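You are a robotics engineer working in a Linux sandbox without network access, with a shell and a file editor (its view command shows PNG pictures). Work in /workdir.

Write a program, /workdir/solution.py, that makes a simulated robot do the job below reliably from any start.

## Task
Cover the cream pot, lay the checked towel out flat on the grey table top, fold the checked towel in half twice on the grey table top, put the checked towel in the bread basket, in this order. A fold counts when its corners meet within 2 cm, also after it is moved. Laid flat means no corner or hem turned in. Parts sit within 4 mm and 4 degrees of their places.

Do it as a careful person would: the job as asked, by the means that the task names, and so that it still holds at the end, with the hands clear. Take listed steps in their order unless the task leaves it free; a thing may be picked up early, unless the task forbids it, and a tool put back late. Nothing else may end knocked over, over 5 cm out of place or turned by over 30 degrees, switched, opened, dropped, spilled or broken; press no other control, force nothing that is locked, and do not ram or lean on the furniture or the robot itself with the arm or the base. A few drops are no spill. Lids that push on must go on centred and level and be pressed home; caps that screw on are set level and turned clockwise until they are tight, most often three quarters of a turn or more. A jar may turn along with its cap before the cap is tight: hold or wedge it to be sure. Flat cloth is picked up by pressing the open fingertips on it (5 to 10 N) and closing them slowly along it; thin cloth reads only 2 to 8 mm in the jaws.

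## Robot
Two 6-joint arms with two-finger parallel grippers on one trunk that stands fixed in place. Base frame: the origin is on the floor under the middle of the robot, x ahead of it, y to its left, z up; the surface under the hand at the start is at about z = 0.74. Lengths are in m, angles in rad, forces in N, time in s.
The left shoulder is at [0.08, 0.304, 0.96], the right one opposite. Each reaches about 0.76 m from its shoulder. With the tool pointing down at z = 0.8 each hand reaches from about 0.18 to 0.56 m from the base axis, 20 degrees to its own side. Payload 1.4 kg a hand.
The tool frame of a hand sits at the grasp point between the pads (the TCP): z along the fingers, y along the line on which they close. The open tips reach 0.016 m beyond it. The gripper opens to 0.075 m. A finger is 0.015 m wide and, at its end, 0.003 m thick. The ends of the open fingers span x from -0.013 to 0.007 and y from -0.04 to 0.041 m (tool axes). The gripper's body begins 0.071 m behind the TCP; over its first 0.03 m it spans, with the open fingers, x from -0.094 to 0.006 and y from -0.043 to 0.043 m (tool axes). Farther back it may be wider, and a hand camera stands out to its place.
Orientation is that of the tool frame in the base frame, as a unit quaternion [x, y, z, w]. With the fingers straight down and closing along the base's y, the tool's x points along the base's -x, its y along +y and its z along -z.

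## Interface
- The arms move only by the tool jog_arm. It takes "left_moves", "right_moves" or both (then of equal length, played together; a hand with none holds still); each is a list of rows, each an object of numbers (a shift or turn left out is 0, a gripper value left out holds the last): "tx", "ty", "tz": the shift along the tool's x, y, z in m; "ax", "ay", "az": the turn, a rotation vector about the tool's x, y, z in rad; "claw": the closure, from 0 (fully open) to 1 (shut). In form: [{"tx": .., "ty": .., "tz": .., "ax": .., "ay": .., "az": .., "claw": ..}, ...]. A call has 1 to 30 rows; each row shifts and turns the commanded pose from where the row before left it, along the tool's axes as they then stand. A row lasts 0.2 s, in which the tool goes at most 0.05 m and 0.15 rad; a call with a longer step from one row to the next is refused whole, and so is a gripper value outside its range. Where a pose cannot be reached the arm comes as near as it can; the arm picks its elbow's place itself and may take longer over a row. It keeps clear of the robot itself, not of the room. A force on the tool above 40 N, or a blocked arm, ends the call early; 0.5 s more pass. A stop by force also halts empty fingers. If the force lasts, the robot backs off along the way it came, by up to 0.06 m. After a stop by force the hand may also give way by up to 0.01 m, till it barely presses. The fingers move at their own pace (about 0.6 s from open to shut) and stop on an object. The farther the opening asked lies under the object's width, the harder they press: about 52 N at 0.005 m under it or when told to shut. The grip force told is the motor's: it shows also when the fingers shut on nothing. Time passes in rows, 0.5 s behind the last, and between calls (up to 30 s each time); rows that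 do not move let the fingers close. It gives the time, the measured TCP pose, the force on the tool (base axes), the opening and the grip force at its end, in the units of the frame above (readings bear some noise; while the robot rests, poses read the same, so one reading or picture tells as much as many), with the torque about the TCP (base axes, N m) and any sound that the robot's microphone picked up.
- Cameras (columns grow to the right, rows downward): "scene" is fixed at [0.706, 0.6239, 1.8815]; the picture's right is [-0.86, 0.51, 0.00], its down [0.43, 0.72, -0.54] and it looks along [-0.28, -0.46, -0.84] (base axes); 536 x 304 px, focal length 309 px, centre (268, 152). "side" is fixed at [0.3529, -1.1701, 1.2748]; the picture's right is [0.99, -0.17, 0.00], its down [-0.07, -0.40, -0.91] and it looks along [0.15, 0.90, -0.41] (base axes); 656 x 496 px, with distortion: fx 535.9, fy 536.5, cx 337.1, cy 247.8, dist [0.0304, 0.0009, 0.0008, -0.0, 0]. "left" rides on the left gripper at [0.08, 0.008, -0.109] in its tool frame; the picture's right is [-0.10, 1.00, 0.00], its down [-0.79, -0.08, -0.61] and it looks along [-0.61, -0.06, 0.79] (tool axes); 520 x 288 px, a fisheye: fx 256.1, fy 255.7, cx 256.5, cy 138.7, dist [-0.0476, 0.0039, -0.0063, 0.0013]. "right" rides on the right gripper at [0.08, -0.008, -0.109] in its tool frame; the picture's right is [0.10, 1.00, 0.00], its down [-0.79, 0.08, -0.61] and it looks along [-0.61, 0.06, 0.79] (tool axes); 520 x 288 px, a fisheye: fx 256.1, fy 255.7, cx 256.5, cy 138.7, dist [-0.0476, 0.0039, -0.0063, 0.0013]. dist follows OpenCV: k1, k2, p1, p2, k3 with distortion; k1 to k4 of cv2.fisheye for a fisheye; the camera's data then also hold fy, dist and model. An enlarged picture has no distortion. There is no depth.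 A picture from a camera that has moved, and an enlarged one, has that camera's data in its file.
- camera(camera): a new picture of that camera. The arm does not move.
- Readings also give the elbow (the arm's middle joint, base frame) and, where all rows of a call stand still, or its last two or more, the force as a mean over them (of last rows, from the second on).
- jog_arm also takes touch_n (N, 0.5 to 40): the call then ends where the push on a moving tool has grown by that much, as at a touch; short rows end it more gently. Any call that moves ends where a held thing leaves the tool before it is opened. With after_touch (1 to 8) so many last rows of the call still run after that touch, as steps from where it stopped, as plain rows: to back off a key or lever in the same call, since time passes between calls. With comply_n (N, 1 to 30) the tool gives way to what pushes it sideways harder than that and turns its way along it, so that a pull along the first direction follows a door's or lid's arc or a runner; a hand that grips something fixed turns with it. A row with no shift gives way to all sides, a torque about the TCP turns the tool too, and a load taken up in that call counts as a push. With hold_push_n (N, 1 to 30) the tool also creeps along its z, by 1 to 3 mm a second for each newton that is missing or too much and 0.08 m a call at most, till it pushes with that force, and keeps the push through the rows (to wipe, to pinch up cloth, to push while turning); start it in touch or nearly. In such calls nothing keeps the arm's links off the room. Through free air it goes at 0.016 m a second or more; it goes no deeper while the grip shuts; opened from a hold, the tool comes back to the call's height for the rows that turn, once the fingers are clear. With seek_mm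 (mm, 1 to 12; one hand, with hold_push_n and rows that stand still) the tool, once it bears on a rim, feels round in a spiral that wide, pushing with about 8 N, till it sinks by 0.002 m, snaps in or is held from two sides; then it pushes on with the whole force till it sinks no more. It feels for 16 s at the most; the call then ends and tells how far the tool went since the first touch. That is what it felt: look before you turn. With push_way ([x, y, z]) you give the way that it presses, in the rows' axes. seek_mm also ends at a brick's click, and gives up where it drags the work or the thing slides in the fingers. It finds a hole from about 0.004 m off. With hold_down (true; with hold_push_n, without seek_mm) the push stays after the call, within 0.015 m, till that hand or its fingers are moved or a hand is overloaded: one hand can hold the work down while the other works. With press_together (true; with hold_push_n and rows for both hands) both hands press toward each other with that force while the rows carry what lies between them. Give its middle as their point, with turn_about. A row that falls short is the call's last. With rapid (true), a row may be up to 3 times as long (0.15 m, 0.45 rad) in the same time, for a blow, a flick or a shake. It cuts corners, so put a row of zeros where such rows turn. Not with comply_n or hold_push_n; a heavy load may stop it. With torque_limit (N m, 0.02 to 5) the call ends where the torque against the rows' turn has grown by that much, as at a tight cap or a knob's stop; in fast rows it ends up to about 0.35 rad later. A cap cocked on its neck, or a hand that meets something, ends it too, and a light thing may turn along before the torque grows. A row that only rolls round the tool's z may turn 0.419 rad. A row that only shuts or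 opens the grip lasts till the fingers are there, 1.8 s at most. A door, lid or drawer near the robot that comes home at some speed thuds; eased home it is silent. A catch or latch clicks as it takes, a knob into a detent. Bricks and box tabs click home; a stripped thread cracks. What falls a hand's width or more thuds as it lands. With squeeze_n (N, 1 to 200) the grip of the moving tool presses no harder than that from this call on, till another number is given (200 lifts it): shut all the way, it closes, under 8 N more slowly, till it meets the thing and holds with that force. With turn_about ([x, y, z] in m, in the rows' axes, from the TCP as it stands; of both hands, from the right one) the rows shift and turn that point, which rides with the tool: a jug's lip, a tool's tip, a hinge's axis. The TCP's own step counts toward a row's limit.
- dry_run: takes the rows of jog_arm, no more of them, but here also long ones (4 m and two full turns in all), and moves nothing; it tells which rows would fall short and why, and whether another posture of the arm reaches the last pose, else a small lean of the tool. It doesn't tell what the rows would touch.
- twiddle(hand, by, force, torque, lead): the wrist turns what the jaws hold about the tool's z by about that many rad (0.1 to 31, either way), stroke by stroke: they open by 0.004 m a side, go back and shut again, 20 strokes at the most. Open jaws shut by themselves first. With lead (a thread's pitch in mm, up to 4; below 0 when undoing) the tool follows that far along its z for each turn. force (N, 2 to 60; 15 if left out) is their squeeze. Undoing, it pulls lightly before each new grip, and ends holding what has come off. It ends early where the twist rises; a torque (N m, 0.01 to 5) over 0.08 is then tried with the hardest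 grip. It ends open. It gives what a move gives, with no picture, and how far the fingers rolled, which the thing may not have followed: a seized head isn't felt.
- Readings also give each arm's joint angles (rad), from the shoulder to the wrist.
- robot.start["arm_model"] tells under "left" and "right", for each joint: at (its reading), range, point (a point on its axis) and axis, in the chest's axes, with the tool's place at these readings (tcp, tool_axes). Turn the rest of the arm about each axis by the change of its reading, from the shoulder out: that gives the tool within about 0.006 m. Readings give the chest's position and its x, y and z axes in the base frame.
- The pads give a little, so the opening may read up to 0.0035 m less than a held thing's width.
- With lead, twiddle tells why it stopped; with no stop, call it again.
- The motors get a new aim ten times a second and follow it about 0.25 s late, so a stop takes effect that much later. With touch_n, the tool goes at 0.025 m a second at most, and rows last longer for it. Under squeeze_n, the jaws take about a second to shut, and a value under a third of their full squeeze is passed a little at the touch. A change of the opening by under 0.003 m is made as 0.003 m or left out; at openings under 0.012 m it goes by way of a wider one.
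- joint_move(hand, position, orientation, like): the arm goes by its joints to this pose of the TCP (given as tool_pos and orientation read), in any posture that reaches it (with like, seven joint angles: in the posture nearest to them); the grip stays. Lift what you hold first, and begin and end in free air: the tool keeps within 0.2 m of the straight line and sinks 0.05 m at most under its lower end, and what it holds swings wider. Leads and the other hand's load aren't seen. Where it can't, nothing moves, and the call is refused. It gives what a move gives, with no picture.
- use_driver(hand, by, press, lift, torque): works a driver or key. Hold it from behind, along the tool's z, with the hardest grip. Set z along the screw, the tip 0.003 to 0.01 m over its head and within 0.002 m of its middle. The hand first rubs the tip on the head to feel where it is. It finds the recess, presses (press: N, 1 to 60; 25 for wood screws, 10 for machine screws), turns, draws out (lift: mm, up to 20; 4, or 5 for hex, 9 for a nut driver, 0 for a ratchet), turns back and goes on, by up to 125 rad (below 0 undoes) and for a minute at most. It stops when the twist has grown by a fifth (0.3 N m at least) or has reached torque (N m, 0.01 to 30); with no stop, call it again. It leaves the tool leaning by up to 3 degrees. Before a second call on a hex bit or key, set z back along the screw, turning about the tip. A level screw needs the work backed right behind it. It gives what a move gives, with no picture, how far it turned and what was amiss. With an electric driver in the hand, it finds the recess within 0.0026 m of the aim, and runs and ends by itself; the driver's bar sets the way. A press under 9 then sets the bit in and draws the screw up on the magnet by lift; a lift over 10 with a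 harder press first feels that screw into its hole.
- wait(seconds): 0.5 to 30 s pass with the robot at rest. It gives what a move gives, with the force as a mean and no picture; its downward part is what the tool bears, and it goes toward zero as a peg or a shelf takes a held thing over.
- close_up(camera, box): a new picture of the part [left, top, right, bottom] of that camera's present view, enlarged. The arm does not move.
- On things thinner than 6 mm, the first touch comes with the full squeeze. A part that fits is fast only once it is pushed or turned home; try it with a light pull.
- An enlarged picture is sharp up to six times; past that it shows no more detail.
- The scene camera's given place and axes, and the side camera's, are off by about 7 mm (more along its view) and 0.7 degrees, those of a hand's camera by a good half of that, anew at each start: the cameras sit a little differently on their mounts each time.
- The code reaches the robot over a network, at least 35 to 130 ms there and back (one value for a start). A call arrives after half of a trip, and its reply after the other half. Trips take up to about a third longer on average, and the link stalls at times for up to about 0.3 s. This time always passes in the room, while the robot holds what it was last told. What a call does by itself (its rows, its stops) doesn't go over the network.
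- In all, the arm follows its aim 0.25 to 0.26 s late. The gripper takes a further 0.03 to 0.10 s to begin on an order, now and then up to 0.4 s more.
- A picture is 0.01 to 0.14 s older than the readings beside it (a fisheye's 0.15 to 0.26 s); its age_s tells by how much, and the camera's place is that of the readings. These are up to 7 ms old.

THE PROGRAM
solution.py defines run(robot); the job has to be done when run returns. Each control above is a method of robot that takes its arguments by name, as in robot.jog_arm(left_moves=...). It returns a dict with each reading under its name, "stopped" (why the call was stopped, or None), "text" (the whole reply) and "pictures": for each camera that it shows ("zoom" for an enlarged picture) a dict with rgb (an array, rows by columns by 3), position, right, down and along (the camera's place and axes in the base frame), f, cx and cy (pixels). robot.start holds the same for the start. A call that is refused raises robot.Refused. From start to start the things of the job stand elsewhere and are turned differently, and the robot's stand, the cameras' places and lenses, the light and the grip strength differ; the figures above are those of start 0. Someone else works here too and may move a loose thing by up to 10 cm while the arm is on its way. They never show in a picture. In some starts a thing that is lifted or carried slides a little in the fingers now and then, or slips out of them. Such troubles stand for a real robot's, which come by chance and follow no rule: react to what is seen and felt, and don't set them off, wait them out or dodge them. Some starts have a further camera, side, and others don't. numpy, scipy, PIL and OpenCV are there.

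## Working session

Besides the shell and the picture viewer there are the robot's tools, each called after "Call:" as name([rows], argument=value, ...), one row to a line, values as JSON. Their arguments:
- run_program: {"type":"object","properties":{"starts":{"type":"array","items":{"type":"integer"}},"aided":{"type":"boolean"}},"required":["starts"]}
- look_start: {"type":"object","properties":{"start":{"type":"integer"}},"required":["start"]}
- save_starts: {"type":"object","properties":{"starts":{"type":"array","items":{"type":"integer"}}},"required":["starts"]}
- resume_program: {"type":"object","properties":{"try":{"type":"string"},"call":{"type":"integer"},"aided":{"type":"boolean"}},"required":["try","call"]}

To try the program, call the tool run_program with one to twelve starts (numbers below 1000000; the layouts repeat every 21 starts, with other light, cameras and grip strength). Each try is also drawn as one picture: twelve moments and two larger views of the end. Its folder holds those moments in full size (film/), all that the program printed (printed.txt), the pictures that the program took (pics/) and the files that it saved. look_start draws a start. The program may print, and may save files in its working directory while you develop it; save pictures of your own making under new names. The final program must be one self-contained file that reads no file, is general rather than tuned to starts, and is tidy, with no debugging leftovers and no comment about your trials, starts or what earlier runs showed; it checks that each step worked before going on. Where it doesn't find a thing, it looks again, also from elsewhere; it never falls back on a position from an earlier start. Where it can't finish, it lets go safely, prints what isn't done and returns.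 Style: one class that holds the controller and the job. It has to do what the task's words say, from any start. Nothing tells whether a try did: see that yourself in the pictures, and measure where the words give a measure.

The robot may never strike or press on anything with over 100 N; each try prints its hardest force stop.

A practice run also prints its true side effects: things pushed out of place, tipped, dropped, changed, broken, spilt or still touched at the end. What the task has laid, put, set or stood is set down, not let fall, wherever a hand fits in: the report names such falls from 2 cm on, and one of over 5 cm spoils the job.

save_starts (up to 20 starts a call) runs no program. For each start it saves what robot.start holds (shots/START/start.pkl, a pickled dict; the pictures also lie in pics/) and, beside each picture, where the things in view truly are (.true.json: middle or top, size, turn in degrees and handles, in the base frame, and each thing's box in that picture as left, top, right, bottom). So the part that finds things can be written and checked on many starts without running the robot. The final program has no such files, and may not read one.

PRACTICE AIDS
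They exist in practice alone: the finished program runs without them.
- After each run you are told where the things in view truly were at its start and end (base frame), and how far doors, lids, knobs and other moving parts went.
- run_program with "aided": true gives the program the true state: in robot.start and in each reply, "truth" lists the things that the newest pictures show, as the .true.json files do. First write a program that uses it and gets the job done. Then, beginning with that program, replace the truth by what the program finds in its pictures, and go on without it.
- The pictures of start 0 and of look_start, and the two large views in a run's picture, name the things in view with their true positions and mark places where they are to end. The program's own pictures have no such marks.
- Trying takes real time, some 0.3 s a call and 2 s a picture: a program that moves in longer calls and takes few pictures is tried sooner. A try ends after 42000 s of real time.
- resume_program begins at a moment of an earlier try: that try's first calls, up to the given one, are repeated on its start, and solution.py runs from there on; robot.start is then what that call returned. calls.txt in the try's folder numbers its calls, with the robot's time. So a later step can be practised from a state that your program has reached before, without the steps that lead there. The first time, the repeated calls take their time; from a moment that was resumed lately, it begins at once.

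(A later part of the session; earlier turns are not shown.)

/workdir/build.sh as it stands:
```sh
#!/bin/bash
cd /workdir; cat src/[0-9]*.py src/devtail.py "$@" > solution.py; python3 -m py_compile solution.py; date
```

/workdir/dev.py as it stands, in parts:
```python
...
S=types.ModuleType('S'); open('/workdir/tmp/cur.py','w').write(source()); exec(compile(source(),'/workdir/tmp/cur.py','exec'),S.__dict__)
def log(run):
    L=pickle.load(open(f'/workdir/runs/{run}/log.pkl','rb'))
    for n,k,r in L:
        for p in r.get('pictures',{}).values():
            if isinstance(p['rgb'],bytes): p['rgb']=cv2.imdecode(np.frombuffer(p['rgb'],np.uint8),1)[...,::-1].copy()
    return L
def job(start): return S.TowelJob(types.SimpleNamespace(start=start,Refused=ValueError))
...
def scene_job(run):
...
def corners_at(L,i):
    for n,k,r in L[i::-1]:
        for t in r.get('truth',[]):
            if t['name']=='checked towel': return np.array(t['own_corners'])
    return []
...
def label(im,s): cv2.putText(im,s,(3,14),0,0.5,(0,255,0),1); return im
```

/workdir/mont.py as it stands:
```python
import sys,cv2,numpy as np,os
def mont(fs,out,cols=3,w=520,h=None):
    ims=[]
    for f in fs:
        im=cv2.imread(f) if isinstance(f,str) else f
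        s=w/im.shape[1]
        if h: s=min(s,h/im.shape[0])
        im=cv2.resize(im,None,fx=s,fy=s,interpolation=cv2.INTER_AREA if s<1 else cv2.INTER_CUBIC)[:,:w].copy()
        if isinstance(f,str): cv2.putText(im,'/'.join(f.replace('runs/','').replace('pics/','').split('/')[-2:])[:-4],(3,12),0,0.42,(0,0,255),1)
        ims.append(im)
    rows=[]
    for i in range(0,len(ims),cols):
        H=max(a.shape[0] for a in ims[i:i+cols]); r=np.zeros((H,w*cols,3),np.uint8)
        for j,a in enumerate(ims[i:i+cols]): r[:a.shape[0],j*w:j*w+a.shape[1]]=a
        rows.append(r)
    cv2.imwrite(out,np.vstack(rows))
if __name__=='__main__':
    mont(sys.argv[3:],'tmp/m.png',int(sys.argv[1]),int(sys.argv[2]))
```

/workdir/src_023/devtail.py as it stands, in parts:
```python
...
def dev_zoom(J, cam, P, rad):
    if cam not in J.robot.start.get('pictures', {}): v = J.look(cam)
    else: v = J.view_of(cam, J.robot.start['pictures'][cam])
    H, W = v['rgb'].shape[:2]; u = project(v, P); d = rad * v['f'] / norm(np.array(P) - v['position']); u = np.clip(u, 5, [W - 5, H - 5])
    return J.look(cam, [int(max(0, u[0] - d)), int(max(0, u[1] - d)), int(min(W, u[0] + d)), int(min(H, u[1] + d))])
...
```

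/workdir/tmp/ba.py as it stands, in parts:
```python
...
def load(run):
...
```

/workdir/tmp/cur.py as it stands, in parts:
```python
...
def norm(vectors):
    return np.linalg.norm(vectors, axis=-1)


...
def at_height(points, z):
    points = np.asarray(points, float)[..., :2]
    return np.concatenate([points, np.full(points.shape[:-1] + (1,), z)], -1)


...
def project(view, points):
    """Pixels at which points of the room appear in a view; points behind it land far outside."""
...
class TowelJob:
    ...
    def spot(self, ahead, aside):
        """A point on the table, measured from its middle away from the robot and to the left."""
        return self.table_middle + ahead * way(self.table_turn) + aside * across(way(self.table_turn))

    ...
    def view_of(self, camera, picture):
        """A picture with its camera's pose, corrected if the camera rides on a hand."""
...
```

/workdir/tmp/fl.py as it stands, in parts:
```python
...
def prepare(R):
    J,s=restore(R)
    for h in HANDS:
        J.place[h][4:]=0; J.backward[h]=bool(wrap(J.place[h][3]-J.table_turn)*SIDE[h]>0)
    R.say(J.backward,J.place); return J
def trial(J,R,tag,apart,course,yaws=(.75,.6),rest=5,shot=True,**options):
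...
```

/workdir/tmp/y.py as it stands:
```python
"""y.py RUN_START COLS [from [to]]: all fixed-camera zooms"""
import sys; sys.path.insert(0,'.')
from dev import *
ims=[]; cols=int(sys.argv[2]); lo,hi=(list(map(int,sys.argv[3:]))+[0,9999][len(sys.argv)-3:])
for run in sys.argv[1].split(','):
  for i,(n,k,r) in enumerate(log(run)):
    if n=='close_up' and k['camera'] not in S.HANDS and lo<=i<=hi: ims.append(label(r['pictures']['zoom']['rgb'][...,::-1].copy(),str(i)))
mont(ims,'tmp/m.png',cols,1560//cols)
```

View /workdir/tmp/m.png

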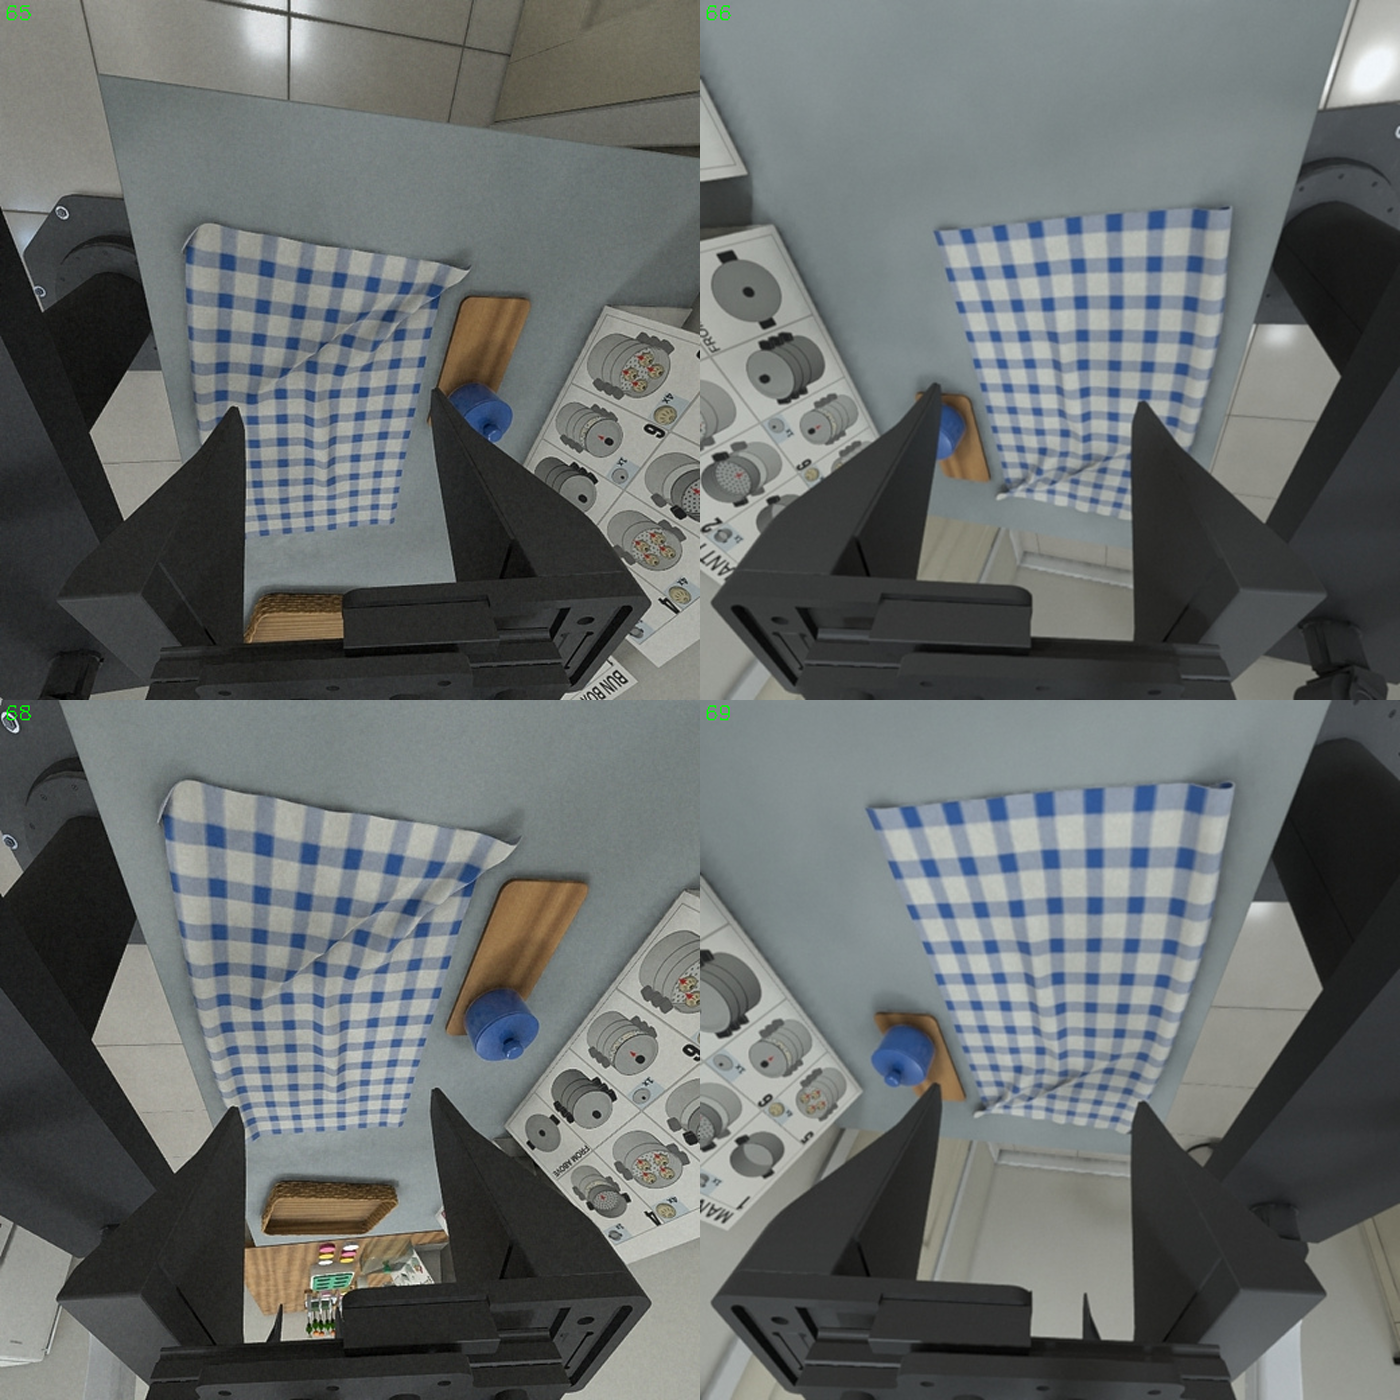

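```bash
cd /workdir; python3 - <<'EOF'
import sys; sys.path.insert(0,'.')
from dev import *
ims=[]
for run,lo,hi,ci in (('024_start64',170,179,1),('025_start64',62,69,1)):
    L=log(run); 
    C=corners_at(L,hi)
    for i in range(lo,hi+1):
        n,k,r=L[i]
        if n=='close_up' and k['camera'] in ('left','right'):
            p=r['pictures']['zoom']; v=dict(p,axes=np.c_[p['right'],p['down'],p['along']]); u=S.project(v,C[ci]).astype(int); im=p['rgb'][...,::-1]
            if k['camera']=='right':
                c=im[:260,:300]; ims.append(label(cv2.resize(c,None,fx=2,fy=2,interpolation=cv2.INTER_CUBIC),f'{run} {i}'))
            else:
                c=im[:260,:300]; ims.append(label(cv2.resize(c,None,fx=2,fy=2,interpolation=cv2.INTER_CUBIC),f'{run} {i} L')); print(im.shape,u)
ims=[im for im,k in zip(ims,range(99)) if k%2==0]
mont(ims,'tmp/m.png',2,600)
EOF
```

```text
(520, 520, 3) [104 206]
(520, 520, 3) [ 75 125]
(520, 520, 3) [116 197]
(520, 520, 3) [ 89 118]
```

View /workdir/tmp/m.png

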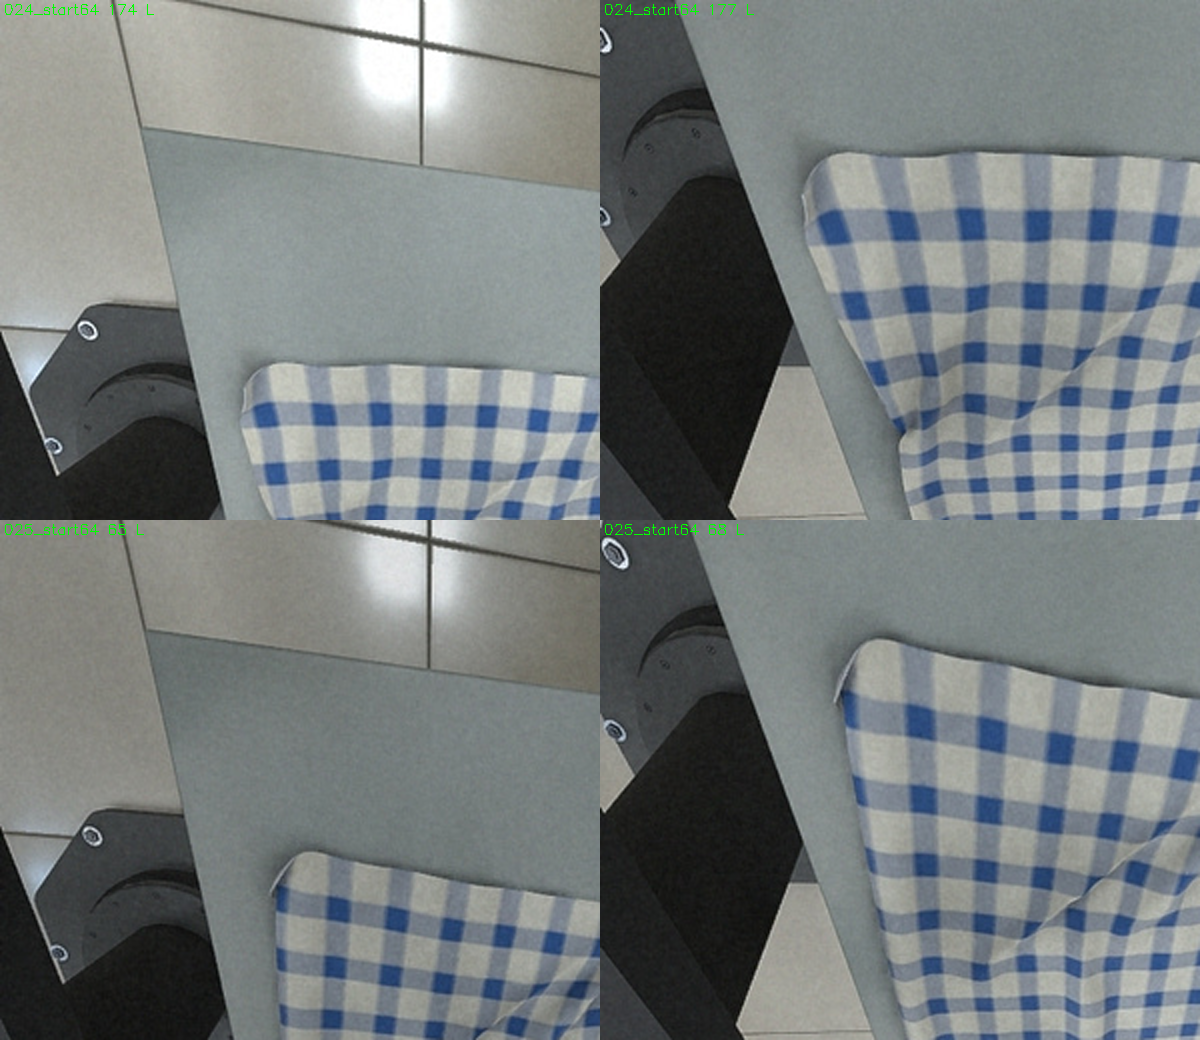

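```bash
cd /workdir; cat tmp/p4.py; cat >> dev.py <<'EOF'
def resumed_job(run):
    """job and views of a run that saved job.pkl (resumed or not)"""
    L=log(run); f=f'/workdir/runs/{run}/start.pkl'; J=job(pickle.load(open(f,'rb')) if os.path.exists(f) else L[0][2]); J.__dict__.update(pickle.load(open(f'/workdir/runs/{run}/job.pkl','rb'))); J.note=lambda *a:None; V={}
    for i,(n,k,r) in enumerate(L):
        if 'left_tool_pos' in r: J.state=r
        if n in('camera','close_up'): V[i]=J.view_of(k['camera'],r['pictures'].get('zoom') or r['pictures'][k['camera']])
    return J,V,L
EOF
sed -i 's/J,V,L=scene_job(\([^;]*\))/J,V,L=any_job(\1)/' tmp/p4.py; cat >> dev.py <<'EOF'
def any_job(run): return resumed_job(run) if os.path.exists(f'/workdir/runs/{run}/job.pkl') else scene_job(run)
EOF
OMP_NUM_THREADS=1 python3 tmp/p4.py 025 3 64:69,97,124
```

```text
import sys; sys.path.insert(0,'.')
from dev import *
ims=[]; cols=int(sys.argv[2])
for a in sys.argv[3:]:
    s,ii=a.split(':'); J,V,L=scene_job(f'{sys.argv[1]}_start{s}')
    for i in ii.split(','):
        try:
            t,C=towel_at(J,V,L,int(i)); ims.append(label(show_towel(t,pts=C),f'{s}:{i} a={t.area:.2f}'))
        except RuntimeError as e: print(s,i,e)
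mont(ims,'tmp/m.png',cols,1560//cols)
```

View /workdir/tmp/m.png

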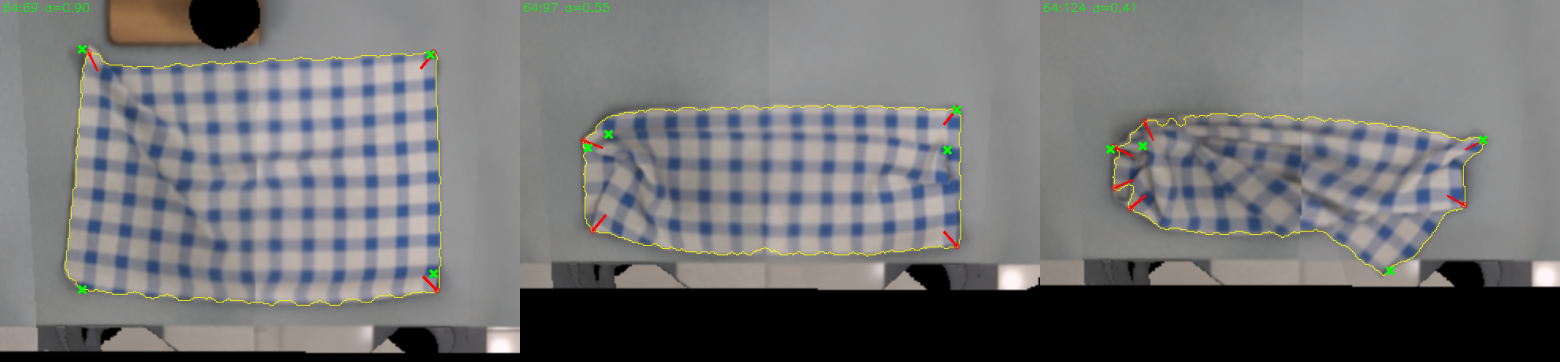

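```bash
cd /workdir
cat > tmp/f2.py <<'EOF'
def experiment(R):
    J=prepare(R); end=J.board_edge-.036; A=.435; F=dict(pace=.148,rapid=True)
    tail=[(end-.04,.045),(end-.018,.036),(end,.03)]
    b=-.26; go=[(b+.24,.38),(b+.14,.38),(b,.38)]
    for k in (1,2,3): trial(J,R,f'id rest{k}',A,go+[(b,.38)]*k,shot=False,**F)
    V={'S1':go+[(b+.02,.35),(b+.06,.26),(b+.11,.16),(b+.17,.09)]+tail,
       'S2':go+[(b,.38),(b+.04,.31),(b+.08,.21),(b+.14,.12),(end-.06,.06)]+tail,
       'S3':go+[(b+.06,.38),(b+.07,.28),(b+.1,.18),(b+.16,.1)]+tail,
       'S4':go+[(b,.38),(b+.02,.35),(b+.06,.26),(b+.11,.16),(b+.17,.09)]+tail,
       'S5':go+[(b,.36),(b+.04,.23),(b+.12,.13),(b+.18,.07)]+tail}
    s,e=-.01,-.25
    T={'T1':([(s,.325),(-.08,.27),(-.17,.2),(e,.12)],dict(pace=.025)),
       'T2':([(s,.335),(-.09,.29),(-.19,.2),(e,.11)],F),
       'T3':([(s,.35),(-.12,.31),(-.22,.21),(e,.1)],F)}
    for yaws in ((.75,.6),(.4,.2)):
        for k,c in V.items(): trial(J,R,f'{k} {yaws}',A,c,yaws,**F)
        dev_zoom(J,'side',at_height(J.spot(-.2,J.centre),.76),.3)
    for yaws in ((0,0),(-.5,-.5)):
        for k,(c,o) in T.items(): trial(J,R,f'{k} {yaws}',A,c,yaws,**o)
EOF
./build.sh tmp/st.py tmp/base.py tmp/fl.py tmp/f2.py
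```

```text
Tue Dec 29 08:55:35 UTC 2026
```

Call:
resume_program(try="024_start64", call=166, aided=true)

```text
start 64: the program ran to its end; ended at 344 s after 36 calls; force stops 0; side effects: br towel is still touched; picture: runs/026_start64/film.png
truly, at the start (base frame, m): sour cream lid middle [0.595, 0.196, 0.767], turned -108.0 degrees; checked towel middle [0.429, 0.197, 0.764], its own corners [[0.343, 0.136, 0.75], [0.361, 0.273, 0.742], [0.41, 0.223, 0.783], [0.452, 0.095, 0.771]], 20% lying open; grey table top top [0.585, -0.225, 0.74], turned -90.0 degrees; basket top [0.451, -0.518, 0.745], turned -104.0 degrees; sour cream pot middle [0.634, 0.08, 0.775], turned -90.0 degrees
truly, at the end (base frame, m): sour cream lid middle [0.637, 0.079, 0.814], turned -118.0 degrees; checked towel middle [0.418, 0.044, 0.746], its own corners [[0.254, -0.193, 0.741], [0.281, 0.276, 0.759], [0.566, 0.278, 0.792], [0.554, -0.183, 0.79]], 90% lying open; grey table top top [0.585, -0.225, 0.74], turned -90.0 degrees; basket top [0.451, -0.518, 0.745], turned -104.0 degrees; serving board middle [0.635, 0.13, 0.744], turned -90.0 degrees; sour cream pot middle [0.635, 0.08, 0.775], turned -90.0 degrees; bread basket middle [0.451, -0.518, 0.762], turned -104.0 degrees; steamer leaflet middle [0.864, 0.01, 0.883], turned -90.0 degrees; bun box leaflet middle [0.864, -0.46, 0.883], turned -90.0 degrees
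l has slipped from the jaws")
RuntimeError: the towel has slipped from the jaws
```

```bash
cd /workdir; cat > tmp/sh.py <<'EOF'
import sys,re
for l in open(f'runs/{sys.argv[1]}/out.txt'):
    if 'towel [' in l or 'hang open' in l and len(sys.argv)<3: continue
    l=re.sub(r'(\d)\.0(?=[,\]])',r'\1',l.strip()); l=re.sub(r' \d+s \d+r\] SHAPE',']',l); l=re.sub(r'far x \[[^\]]*\] ','',l); print(l[:200])
EOF
python3 tmp/sh.py 026_start64; OMP_NUM_THREADS=1 python3 tmp/y.py 026_start64 6
```

```text
[2 273s 13r] restored 024_start64
[2 273s 13r] {'left': True, 'right': True} {'left': array([0.437, 0.262, 1.131, 1.507, 0.   , 0.   ]), 'right': array([ 0.437, -0.192,  1.13 , -1.458,  0.   ,  0.   ])}
[4] id rest1 open 0.38 sides [312. 308.] near hem 458 near [[-390, 487, 115], [-363, 30, 95]] hands [[-260, 381], [-256, 382]] [0.0023, 0.0016]
[6] id rest2 open 0.21 sides [311. 307.] near hem 452 near [[-355, 481, 100], [-341, 29, 86]] hands [[-256, 379], [-256, 378]] [0.0023, 0.0016]
[8] id rest3 open 0.24 sides [310. 307.] near hem 458 near [[-233, 486, 87], [-216, 28, 80]] hands [[-255, 383], [-258, 378]] [0.0023, 0.0016]
[10] S1 (0.75, 0.6) open 0.91 sides [305. 312.] near hem 468 near [[-319, 486, 19], [-324, 18, 1]] hands [[-28, 29], [-22, 41]] [0.0025, 0.0016]
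[13] S2 (0.75, 0.6) open 0.91 sides [303. 312.] near hem 469 near [[-312, 489, 20], [-328, 21, 1]] hands [[-29, 30], [-25, 39]] [0.0025, 0.0016]
[16] S3 (0.75, 0.6) open 0.91 sides [298. 313.] near hem 469 near [[-312, 497, 19], [-333, 29, 1]] hands [[-24, 32], [-29, 34]] [0.0025, 0.0016]
[19] S4 (0.75, 0.6) open 0.85 sides [271. 296.] near hem 467 near [[-286, 496, 19], [-313, 29, 1]] hands [[-26, 38], [-26, 37]] [0.0025, 0.0014]
[22] S5 (0.75, 0.6) open 0.9 sides [299. 305.] near hem 470 near [[-312, 492, 19], [-321, 22, 1]] hands [[-26, 32], [-26, 39]] [0.0025, 0.0014]
[26] S1 (0.4, 0.2) open 0.9 sides [289. 306.] near hem 469 near [[-301, 498, 18], [-322, 30, 1]] hands [[-26, 36], [-23, 43]] [0.0025, 0.0012]
[29] S2 (0.4, 0.2) open 0.9 sides [288. 304.] near hem 469 near [[-296, 497, 18], [-319, 28, 1]] hands [[-23, 35], [-22, 41]] [0.0025, 0.0012]
[32] S3 (0.4, 0.2) open 0.9 sides [288. 299.] near hem 469 near [[-298, 491, 18], [-312, 22, 1]] hands [[-26, 35], [-21, 49]] [0.0025, 0.0012]
[35] S4 (0.4, 0.2) open 0.9 sides [287. 304.] near hem 470 near [[-299, 500, 19], [-322, 30, 1]] hands [[-27, 35], [-26, 41]] [0.0025, 0.0009]
Traceback (most recent call last):
File "solution.py", line 1322, in run
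try: experiment(R)
~~~~~~~~~~^^^
File "solution.py", line 1404, in experiment
for k,c in V.items(): trial(J,R,f'{k} {yaws}',A,c,yaws,**F)
~~~~~^^^^^^^^^^^^^^^^^^^^^^^^^^^^^^^^
File "solution.py", line 1380, in trial
J.check_hold(HANDS)
~~~~~~~~~~~~^^^^^^^
File "solution.py", line 945, in check_hold
raise RuntimeError("the towel has slipped from the jaws")
RuntimeError: the towel has slipped from the jaws
[36 344s 516r] end
```

View /workdir/tmp/m.png

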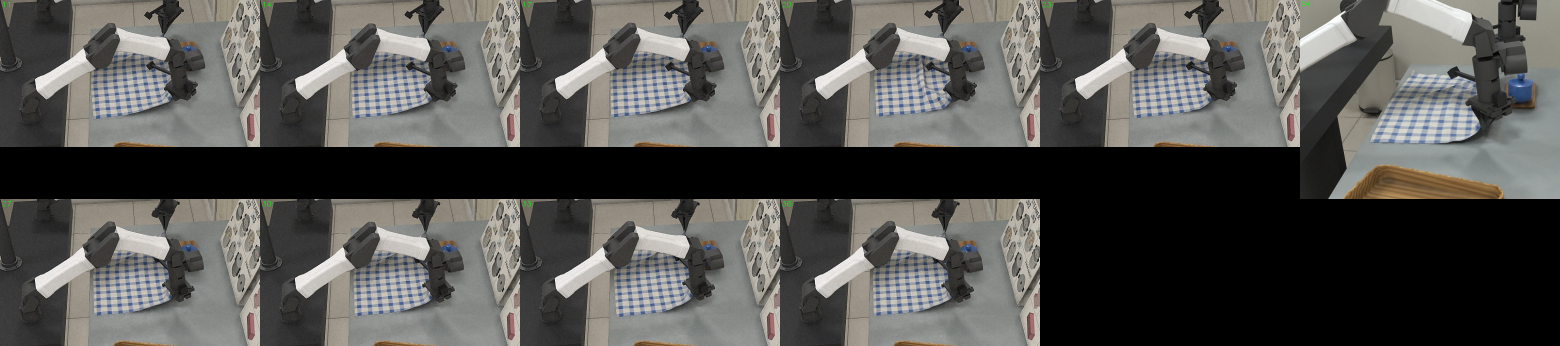

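```bash
cd /workdir; python3 - <<'EOF'
import sys; sys.path.insert(0,'.')
from dev import *
L=log('026_start64'); p=L[24][2]['pictures']['zoom']; im=p['rgb'][...,::-1]; print(im.shape)
v=dict(p,axes=np.c_[p['right'],p['down'],p['along']]); C=corners_at(L,24); u=S.project(v,C); print(C,u)
x,y=u[1].astype(int); c=im[max(y-70,0):y+110,max(x-90,0):x+190]
cv2.imwrite('tmp/m.png',cv2.resize(c,None,fx=4,fy=4,interpolation=cv2.INTER_CUBIC))
EOF
python3 tmp/sh.py 026_start64 h | grep hang | cut -c1-130
```

```text
(502, 656, 3)
[[ 0.255 -0.201  0.741]
 [ 0.27   0.269  0.759]
 [ 0.568  0.275  0.784]
 [ 0.555 -0.181  0.786]] [[171.3507 359.027 ]
 [283.2233 176.5921]
 [506.0201 165.1928]
 [461.2142 325.054 ]]
[3]   hang open 0.15 sides [309. 309.] near hem 452 near [[-51, 478, 89], [-32, 26, 80]] hands [[-23, 377], [-23, 382]] [0.0023, 0
[5]   hang open 0.17 sides [310. 310.] near hem 461 near [[-23, 483, 85], [-10, 22, 82]] hands [[-22, 376], [-25, 383]] [0.0023, 0
[7]   hang open 0.16 sides [308. 310.] near hem 455 near [[-61, 480, 93], [-21, 27, 78]] hands [[-22, 379], [-20, 381]] [0.0023, 0
[9]   hang open 0.16 sides [310. 309.] near hem 455 near [[-66, 485, 90], [-32, 32, 70]] hands [[-21, 377], [-25, 372]] [0.0023, 0
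[12]   hang open 0.18 sides [310. 309.] near hem 461 near [[-49, 496, 86], [-22, 36, 65]] hands [[-23, 376], [-22, 367]] [0.0023, 
[15]   hang open 0.19 sides [310. 309.] near hem 462 near [[-52, 495, 85], [-28, 34, 70]] hands [[-21, 375], [-21, 373]] [0.0025, 
[18]   hang open 0.19 sides [311. 309.] near hem 461 near [[-53, 489, 79], [-21, 29, 70]] hands [[-23, 369], [-20, 373]] [0.0025, 
[21]   hang open 0.19 sides [311. 311.] near hem 461 near [[-51, 495, 88], [-34, 35, 66]] hands [[-18, 378], [-21, 370]] [0.0025, 
[25]   hang open 0.19 sides [302. 308.] near hem 464 near [[-2, 506, 94], [-4, 43, 63]] hands [[-23, 381], [-22, 364]] [0.0025, 0.
[28]   hang open 0.19 sides [303. 307.] near hem 463 near [[-8, 501, 93], [-12, 39, 69]] hands [[-21, 381], [-25, 370]] [0.0025, 0
[31]   hang open 0.19 sides [301. 308.] near hem 462 near [[-8, 501, 91], [-1, 40, 64]] hands [[-23, 376], [-24, 364]] [0.0025, 0.
[34]   hang open 0.2 sides [302. 305.] near hem 464 near [[-61, 500, 87], [-87, 37, 71]] hands [[-22, 373], [-25, 365]] [0.0025, 0
```

View /workdir/tmp/m.png

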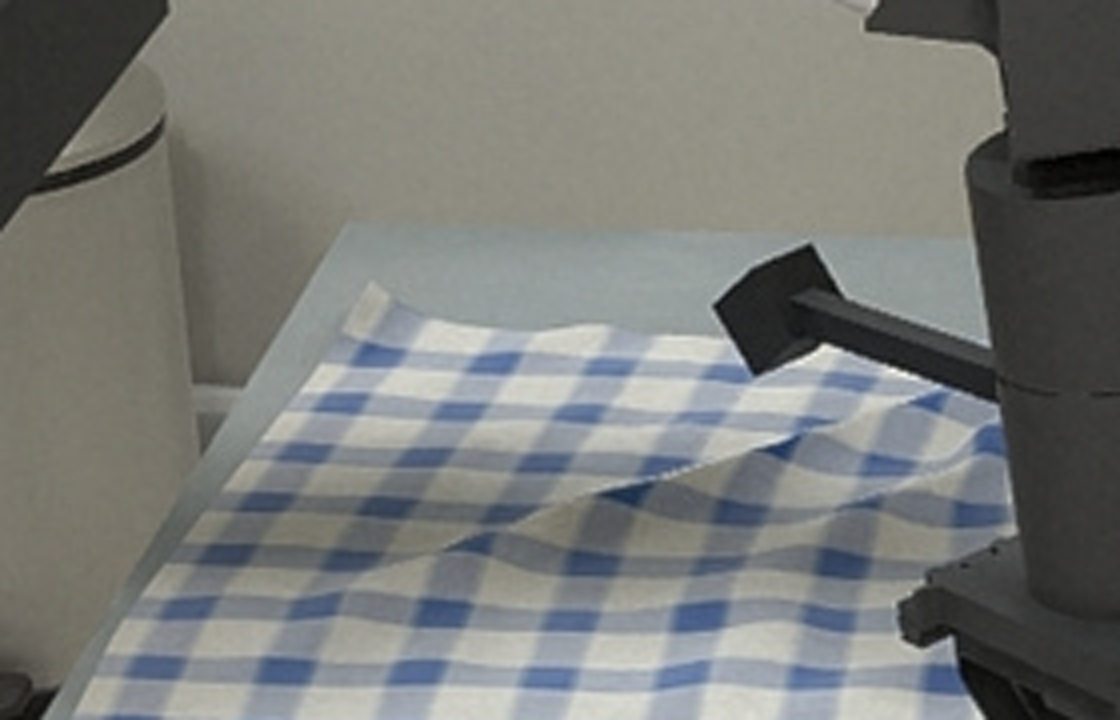

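```bash
cd /workdir; python3 - <<'EOF'
import glob,re,ast,numpy as np
for f in sorted(glob.glob('runs/0*_start*/out.txt')):
    if f[5:8] in('025','026'): continue
    seen=set()
    for l in open(f):
        m=re.match(r'\[(\d+) .*towel (\[\[.*\]\]) (\S+) (\S+)',l)
        if m and float(m[3])>0.84:
            C=np.array(ast.literal_eval(m[2])); key=tuple(C.round(2).ravel())
            if key in seen or C[:,2].max()>.78: continue
            seen.add(key); print(f[5:-8],m[1],m[3],'z',((C[:,2]-.74)*1000).round().astype(int),'x',C[:,0].round(2),'sides',(np.linalg.norm(C-np.roll(C,1,0),axis=1)*1000).round().astype(int),'top',m[4])
EOF
```

```text
010_start1 143 0.93 z [-47 -11   4   1] x [0.21 0.22 0.55 0.51] sides [302 445 325 473] top 0.752
010_start1 173 0.94 z [2 1 6 1] x [0.26 0.26 0.57 0.59] sides [327 477 306 456] top 0.76
010_start1 197 0.87 z [1 4 2 1] x [0.25 0.39 0.53 0.58] sides [333 424 164 476] top 0.765
010_start10 180 0.96 z [ 1  1 22  9] x [0.26 0.26 0.57 0.58] sides [323 475 314 453] top 0.762
010_start10 210 0.96 z [ 1  1 16  1] x [0.24 0.27 0.58 0.57] sides [329 476 311 446] top 0.759
010_start6 175 0.89 z [10 37  6  1] x [0.26 0.25 0.54 0.51] sides [252 438 294 475] top 0.777
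010_start6 203 0.96 z [ 1  1 11  1] x [0.25 0.26 0.57 0.56] sides [317 471 316 463] top 0.757
013_start13 208 0.9 z [35 10  1  1] x [0.25 0.24 0.51 0.54] sides [292 460 278 477] top 0.775
013_start13 246 0.9 z [ 1 11 37 21] x [0.2  0.23 0.54 0.51] sides [312 473 315 421] top 0.785
013_start13 252 0.97 z [ 1 10  1  1] x [0.2  0.23 0.55 0.52] sides [325 473 323 450] top 0.754
013_start4 128 0.88 z [ 1  1 33 20] x [0.22 0.21 0.52 0.51] sides [295 467 317 453] top 0.778
013_start4 134 0.97 z [1 1 4 1] x [0.22 0.21 0.54 0.55] sides [328 469 330 465] top 0.755
013_start4 159 0.86 z [ 1  1 28 24] x [0.22 0.24 0.52 0.52] sides [294 471 282 451] top 0.782
013_start4 165 0.95 z [1 1 6 1] x [0.22 0.24 0.55 0.54] sides [321 472 309 457] top 0.757
013_start4 191 0.85 z [ 1  3 26 20] x [0.22 0.24 0.52 0.51] sides [289 470 283 451] top 0.779
013_start4 197 0.93 z [1 5 4 1] x [0.22 0.24 0.55 0.52] sides [293 472 317 452] top 0.761
013_start4 228 0.92 z [1 1 2 1] x [0.21 0.25 0.53 0.54] sides [326 475 280 446] top 0.757
013_start4 253 0.86 z [ 1  1 24 23] x [0.2  0.24 0.52 0.51] sides [309 473 274 437] top 0.782
013_start4 259 0.91 z [2 1 3 1] x [0.2  0.25 0.53 0.53] sides [327 471 286 448] top 0.757
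013_start5 171 0.86 z [ 9  1 12 15] x [0.27 0.32 0.58 0.59] sides [324 474 261 439] top 0.773
013_start5 196 0.85 z [26 37  1  1] x [0.26 0.26 0.51 0.53] sides [269 448 254 445] top 0.778
013_start5 202 0.91 z [1 2 1 1] x [0.25 0.25 0.51 0.53] sides [285 460 262 445] top 0.76
013_start5 279 0.99 z [1 1 1 2] x [0.26 0.24 0.58 0.59] sides [333 474 337 463] top 0.768
015_start4 184 0.9 z [15  1  1  1] x [0.52 0.55 0.22 0.31] sides [223 461 330 424] top 0.766
015_start4 214 0.93 z [1 1 1 1] x [0.54 0.52 0.18 0.29] sides [245 457 333 438] top 0.759
015_start4 243 0.95 z [1 1 1 1] x [0.54 0.54 0.2  0.28] sides [262 459 333 448] top 0.757
015_start4 250 0.85 z [1 1 1 1] x [0.52 0.52 0.22 0.29] sides [232 470 294 440] top 0.774
015_start7 128 0.98 z [1 3 1 5] x [0.25 0.26 0.59 0.58] sides [330 474 330 465] top 0.749
016_start43 202 0.96 z [1 1 3 2] x [0.26 0.28 0.6  0.59] sides [333 473 328 456] top 0.757
016_start43 208 0.85 z [1 1 3 2] x [0.27 0.3  0.56 0.56] sides [294 472 262 476] top 0.773
016_start51 224 0.85 z [4 5 5 1] x [0.57 0.54 0.3  0.28] sides [288 448 241 476] top 0.773
016_start51 256 0.85 z [5 1 5 4] x [0.25 0.33 0.53 0.52] sides [278 477 206 466] top 0.765
016_start54 292 0.87 z [1 1 1 1] x [0.53 0.52 0.28 0.2 ] sides [329 438 247 475] top 0.764
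016_start58 225 0.87 z [ 5  1 30 10] x [0.28 0.31 0.57 0.52] sides [249 478 269 450] top 0.77
024_start64 179 0.86 z [ 1 21  9  1] x [0.32 0.27 0.57 0.58] sides [265 444 304 464] top 0.765
024_start67 228 0.92 z [ 1  1 19  4] x [0.23 0.21 0.53 0.5 ] sides [270 473 321 450] top 0.759
024_start67 293 0.91 z [ 1  1 19  1] x [0.23 0.24 0.53 0.53] sides [295 477 288 459] top 0.759
024_start69 200 0.97 z [ 1 14  4  1] x [0.25 0.26 0.58 0.58] sides [330 472 319 468] top 0.756
024_start69 207 0.87 z [ 1 13  2  1] x [0.28 0.29 0.56 0.56] sides [283 473 272 478] top 0.774
024_start71 255 0.9 z [ 9  1  1 10] x [0.54 0.54 0.3  0.21] sides [321 455 248 462] top 0.761
```

```bash
cd /workdir
cat > tmp/f3.py <<'EOF'
def experiment(R):
    J=prepare(R); A=.435; F=dict(pace=.148,rapid=True); J.check_hold=lambda h:None
    s,e=-.01,-.25
    T={'T1':([(s,.325),(-.08,.27),(-.17,.2),(e,.12),(e,.04)],dict(pace=.025)),
       'T2':([(s,.335),(-.09,.29),(-.19,.2),(e,.11),(e,.04)],F),
       'T3':([(s,.35),(-.12,.31),(-.22,.21),(e,.1),(e,.04)],F),
       'T4':([(s-.1,.37),(s,.37),(s,.36),(-.08,.27),(-.17,.17),(e,.08),(e,.04)],F)}
    for yaws in ((0,0),(-.5,-.5),(.5,.5)):
        for k,(c,o) in T.items(): trial(J,R,f'{k} {yaws}',A,c,yaws,**o); dev_zoom(J,'side',at_height(J.spot(-.15,J.centre),.76),.22)
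EOF
./build.sh tmp/st.py tmp/base.py tmp/fl.py tmp/f3.py
```

```text
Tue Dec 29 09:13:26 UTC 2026
```

Call:
resume_program(try="024_start64", call=166, aided=true)

```text
start 64: the program ran to its end; ended at 348 s after 50 calls; force stops 0; side effects: br towel is still touched; picture: runs/027_start64/film.png
truly, at the start (base frame, m): sour cream lid middle [0.595, 0.196, 0.767], turned -108.0 degrees; checked towel middle [0.429, 0.197, 0.764], its own corners [[0.343, 0.136, 0.75], [0.361, 0.273, 0.742], [0.41, 0.223, 0.783], [0.452, 0.095, 0.771]], 20% lying open; grey table top top [0.585, -0.225, 0.74], turned -90.0 degrees; basket top [0.451, -0.518, 0.745], turned -104.0 degrees; sour cream pot middle [0.634, 0.08, 0.775], turned -90.0 degrees
truly, at the end (base frame, m): sour cream lid middle [0.637, 0.079, 0.814], turned -118.0 degrees; checked towel middle [0.423, 0.041, 0.748], its own corners [[0.577, -0.199, 0.743], [0.553, 0.254, 0.741], [0.354, 0.274, 0.801], [0.338, -0.188, 0.79]], 79% lying open; grey table top top [0.585, -0.225, 0.74], turned -90.0 degrees; basket top [0.451, -0.518, 0.745], turned -104.0 degrees; serving board middle [0.635, 0.13, 0.744], turned -90.0 degrees; sour cream pot middle [0.635, 0.08, 0.775], turned -90.0 degrees; bread basket middle [0.451, -0.518, 0.762], turned -104.0 degrees
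```

```bash
cd /workdir; python3 tmp/sh.py 027_start64; python3 - <<'EOF'
import sys; sys.path.insert(0,'.')
from dev import *
ims=[label(r['pictures']['zoom']['rgb'][...,::-1].copy(),str(i)) for i,(n,k,r) in enumerate(log('027_start64')) if n=='close_up' and k['camera']=='side']
mont(ims,'tmp/m.png',4,390)
EOF
```

```text
[2 273s 8r] restored 024_start64
[2 273s 8r] {'left': True, 'right': True} {'left': array([0.437, 0.262, 1.131, 1.507, 0.   , 0.   ]), 'right': array([ 0.437, -0.192,  1.13 , -1.458,  0.   ,  0.   ])}
[4] T1 (0, 0) open 0.74 sides [184. 194.] near hem 444 near [[-64, 467, 1], [-45, 23, 4]] hands [[-242, 41], [-240, 43]] [0.0023, 0.0016]
[8] T2 (0, 0) open 0.74 sides [194. 209.] near hem 448 near [[-53, 471, 1], [-30, 24, 4]] hands [[-241, 44], [-240, 45]] [0.0023, 0.0016]
[12] T3 (0, 0) open 0.72 sides [166. 187.] near hem 442 near [[-84, 469, 1], [-56, 28, 5]] hands [[-242, 46], [-243, 47]] [0.0023, 0.0016]
[16] T4 (0, 0) open 0.8 sides [225. 243.] near hem 454 near [[-20, 476, 1], [4, 23, 2]] hands [[-240, 52], [-238, 53]] [0.0023, 0.0016]
[20] T1 (-0.5, -0.5) open 0.75 sides [206. 214.] near hem 453 near [[-42, 473, 1], [-27, 20, 2]] hands [[-245, 43], [-241, 44]] [0.0023, 0.0016]
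[24] T2 (-0.5, -0.5) open 0.75 sides [193. 212.] near hem 453 near [[-52, 482, 1], [-25, 30, 3]] hands [[-242, 45], [-238, 42]] [0.0023, 0.0016]
[28] T3 (-0.5, -0.5) open 0.7 sides [163. 176.] near hem 447 near [[-88, 472, 1], [-63, 26, 4]] hands [[-243, 48], [-238, 48]] [0.0023, 0.0016]
[32] T4 (-0.5, -0.5) open 0.79 sides [225. 242.] near hem 456 near [[-16, 477, 1], [1, 21, 3]] hands [[-239, 46], [-241, 52]] [0.0023, 0.0016]
[36] T1 (0.5, 0.5) open 0.78 sides [182. 213.] near hem 448 near [[-56, 475, 1], [-28, 28, 3]] hands [[-243, 46], [-244, 44]] [0.0023, 0.0016]
[40] T2 (0.5, 0.5) open 0.76 sides [174. 208.] near hem 453 near [[-59, 482, 1], [-33, 30, 3]] hands [[-239, 47], [-241, 49]] [0.0023, 0.0016]
[44] T3 (0.5, 0.5) open 0.72 sides [153. 177.] near hem 450 near [[-90, 476, 1], [-64, 27, 4]] hands [[-246, 44], [-239, 51]] [0.0023, 0.0016]
[48] T4 (0.5, 0.5) open 0.79 sides [208. 243.] near hem 454 near [[-25, 479, 1], [1, 26, 3]] hands [[-238, 51], [-245, 46]] [0.0023, 0.0016]
[50 347s 598r] end
```

View /workdir/tmp/m.png

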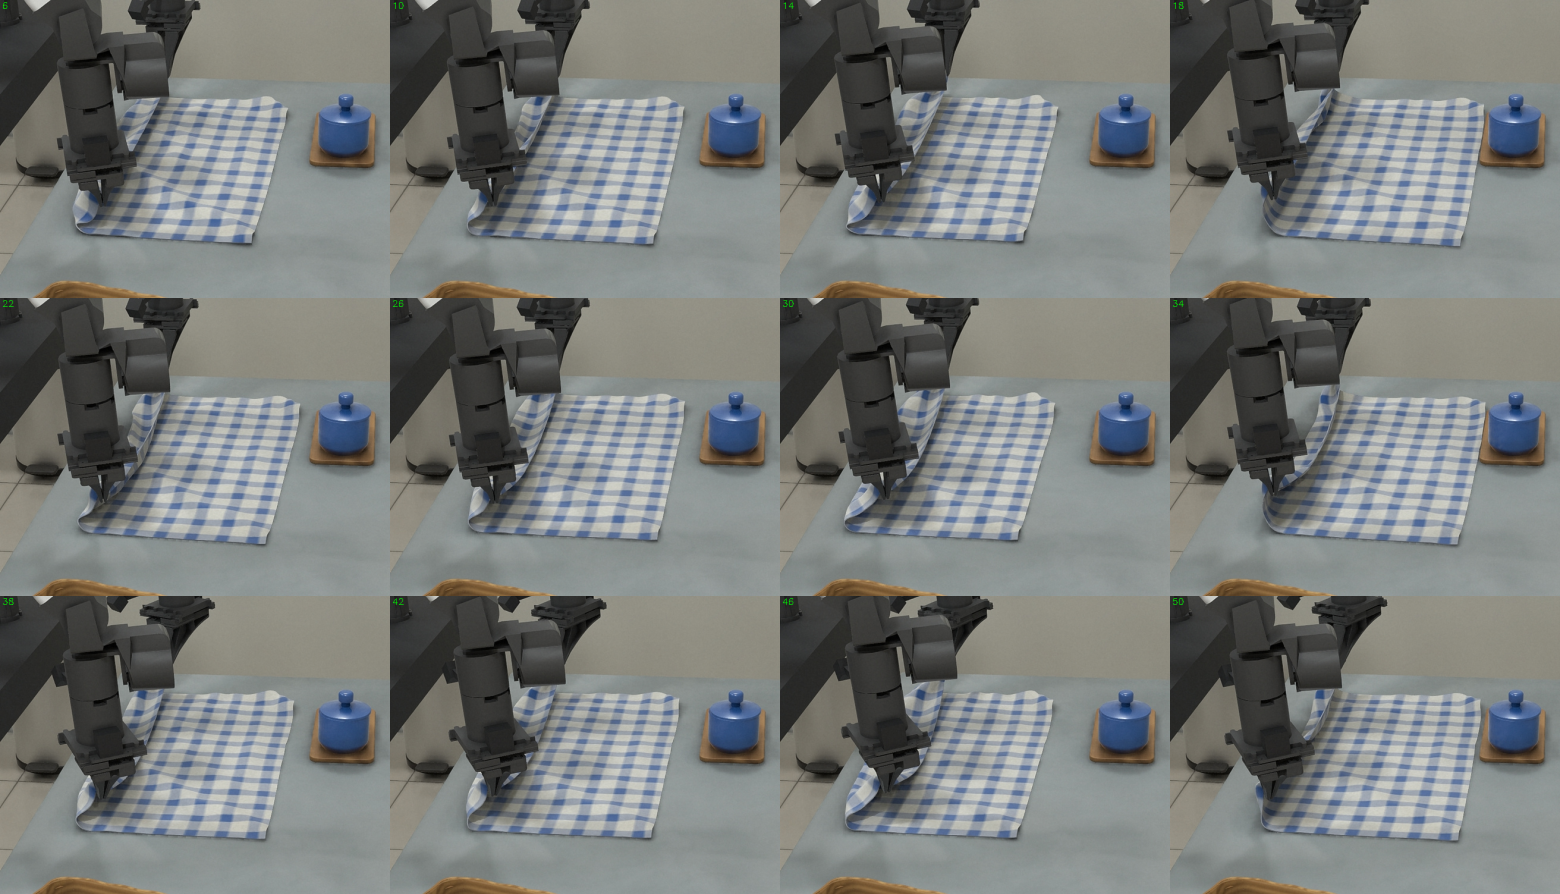

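```bash
cd /workdir; python3 - <<'EOF'
import sys,re,glob; sys.path.insert(0,'.')
from dev import *
for f in sorted(glob.glob('runs/024_start*/out.txt')):
    run=f[5:-8]; L=pickle.load(open(f'runs/{run}/log.pkl','rb')); o=[]; last=-9
    for l in open(f):
        m=re.match(r'\[(\d+) .*\] stretched (\S+) (\S+)',l)
        if m:
            i=int(m[1]); r=L[i][2]; C=next((np.array(t['own_corners']) for t in r.get('truth',[]) if t['name']=='checked towel'),None)
            if i!=last+1:
                s='?'
                if C is not None:
                    d=[S.norm(C-r[h+'_tool_pos']) for h in S.HANDS]; a,b=(x.argmin() for x in d); s={0:'same',2:'D'}.get((a-b)%4) or ('L' if {a,b} in({0,1},{2,3}) else 'S'); s+='(%d,%d)'%tuple(x.min()*1000 for x in d)
                o.append('| '+s)
            o.append(f'{m[2][1:]}/{m[3]}'); last=i
    print(run[9:],*o)
EOF
```

```text
63 | L(29,8) .447/0.4 .45/0.4
64 | L(62,14) .423/1.2 .425/-0.0 | L(26,4) .452/0.7 .454/1.9 | L(23,15) .44/1.3 .45/1.6 | D(24,18) .511/2.7
65 | L(51,22) .447/0.2 .446/0.5
67 | L(18,14) .419/1.2 .42/3.1 | L(15,27) .443/1.3 .444/1.2 | L(20,25) .466/2.5 .466/3.1 | L(37,19) .423/1.1 .425/-0.4 | L(17,16) .431/2.2 .431/2.3 | L(14,6) .46/2.4
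68 | L(14,19) .431/1.3 .432/2.2 | D(20,57) .5/1.9 .5/4.0 | L(13,59) .462/1.9 .466/3.3 | L(13,19) .434/2.1 .433/2.0 | L(15,77) .455/2.1 .46/2.4
69 | D(74,38) .482/1.9 .482/3.4 | L(21,44) .421/0.4 .419/1.5 | L(25,30) .426/-0.4 .426/-0.1
71 | L(12,16) .43/2.2 .432/1.4 | L(14,60) .457/1.8 .458/2.8 | L(21,24) .43/0.1 .43/2.0 | L(10,28) .443/3.3 .444/2.7
72 | D(40,64) .455/3.0 .457/4.3
75 | L(20,25) .41/1.1 .412/0.8 | D(31,44) .516/2.1 .514/2.5 | L(15,59) .472/1.5 .474/2.4 | D(22,113) .517/1.5 | D(34,104) .51/1.2 .511/4.0 | L(19,111) .438/0.4 .44/2.8
76 | D(142,97) .436/1.9 .437/2.2 | D(124,32) .454/0.6 .456/2.0 | L(104,24) .419/-0.2 .417/3.1 | L(5,27) .42/1.6 .418/3.9 | D(30,66) .492/3.0 .502/1.1 .507/2.4 | L(16,73) .438/1.6 .438/3.0
78 | L(42,25) .413/1.0 .414/0.9 | L(9,25) .423/0.6 .426/1.7
81 | D(24,31) .473/0.3 .471/1.4 | D(23,37) .484/-0.8 .485/0.2 | D(41,25) .504/1.4 .504/4.0 | D(64,25) .523/1.2 .522/0.5 | D(63,25) .512/2.7 .51/2.3 | D(80,25) .51/0.1 .509/3.9 | D(80,25) .506/0.9 .505/2.6
```

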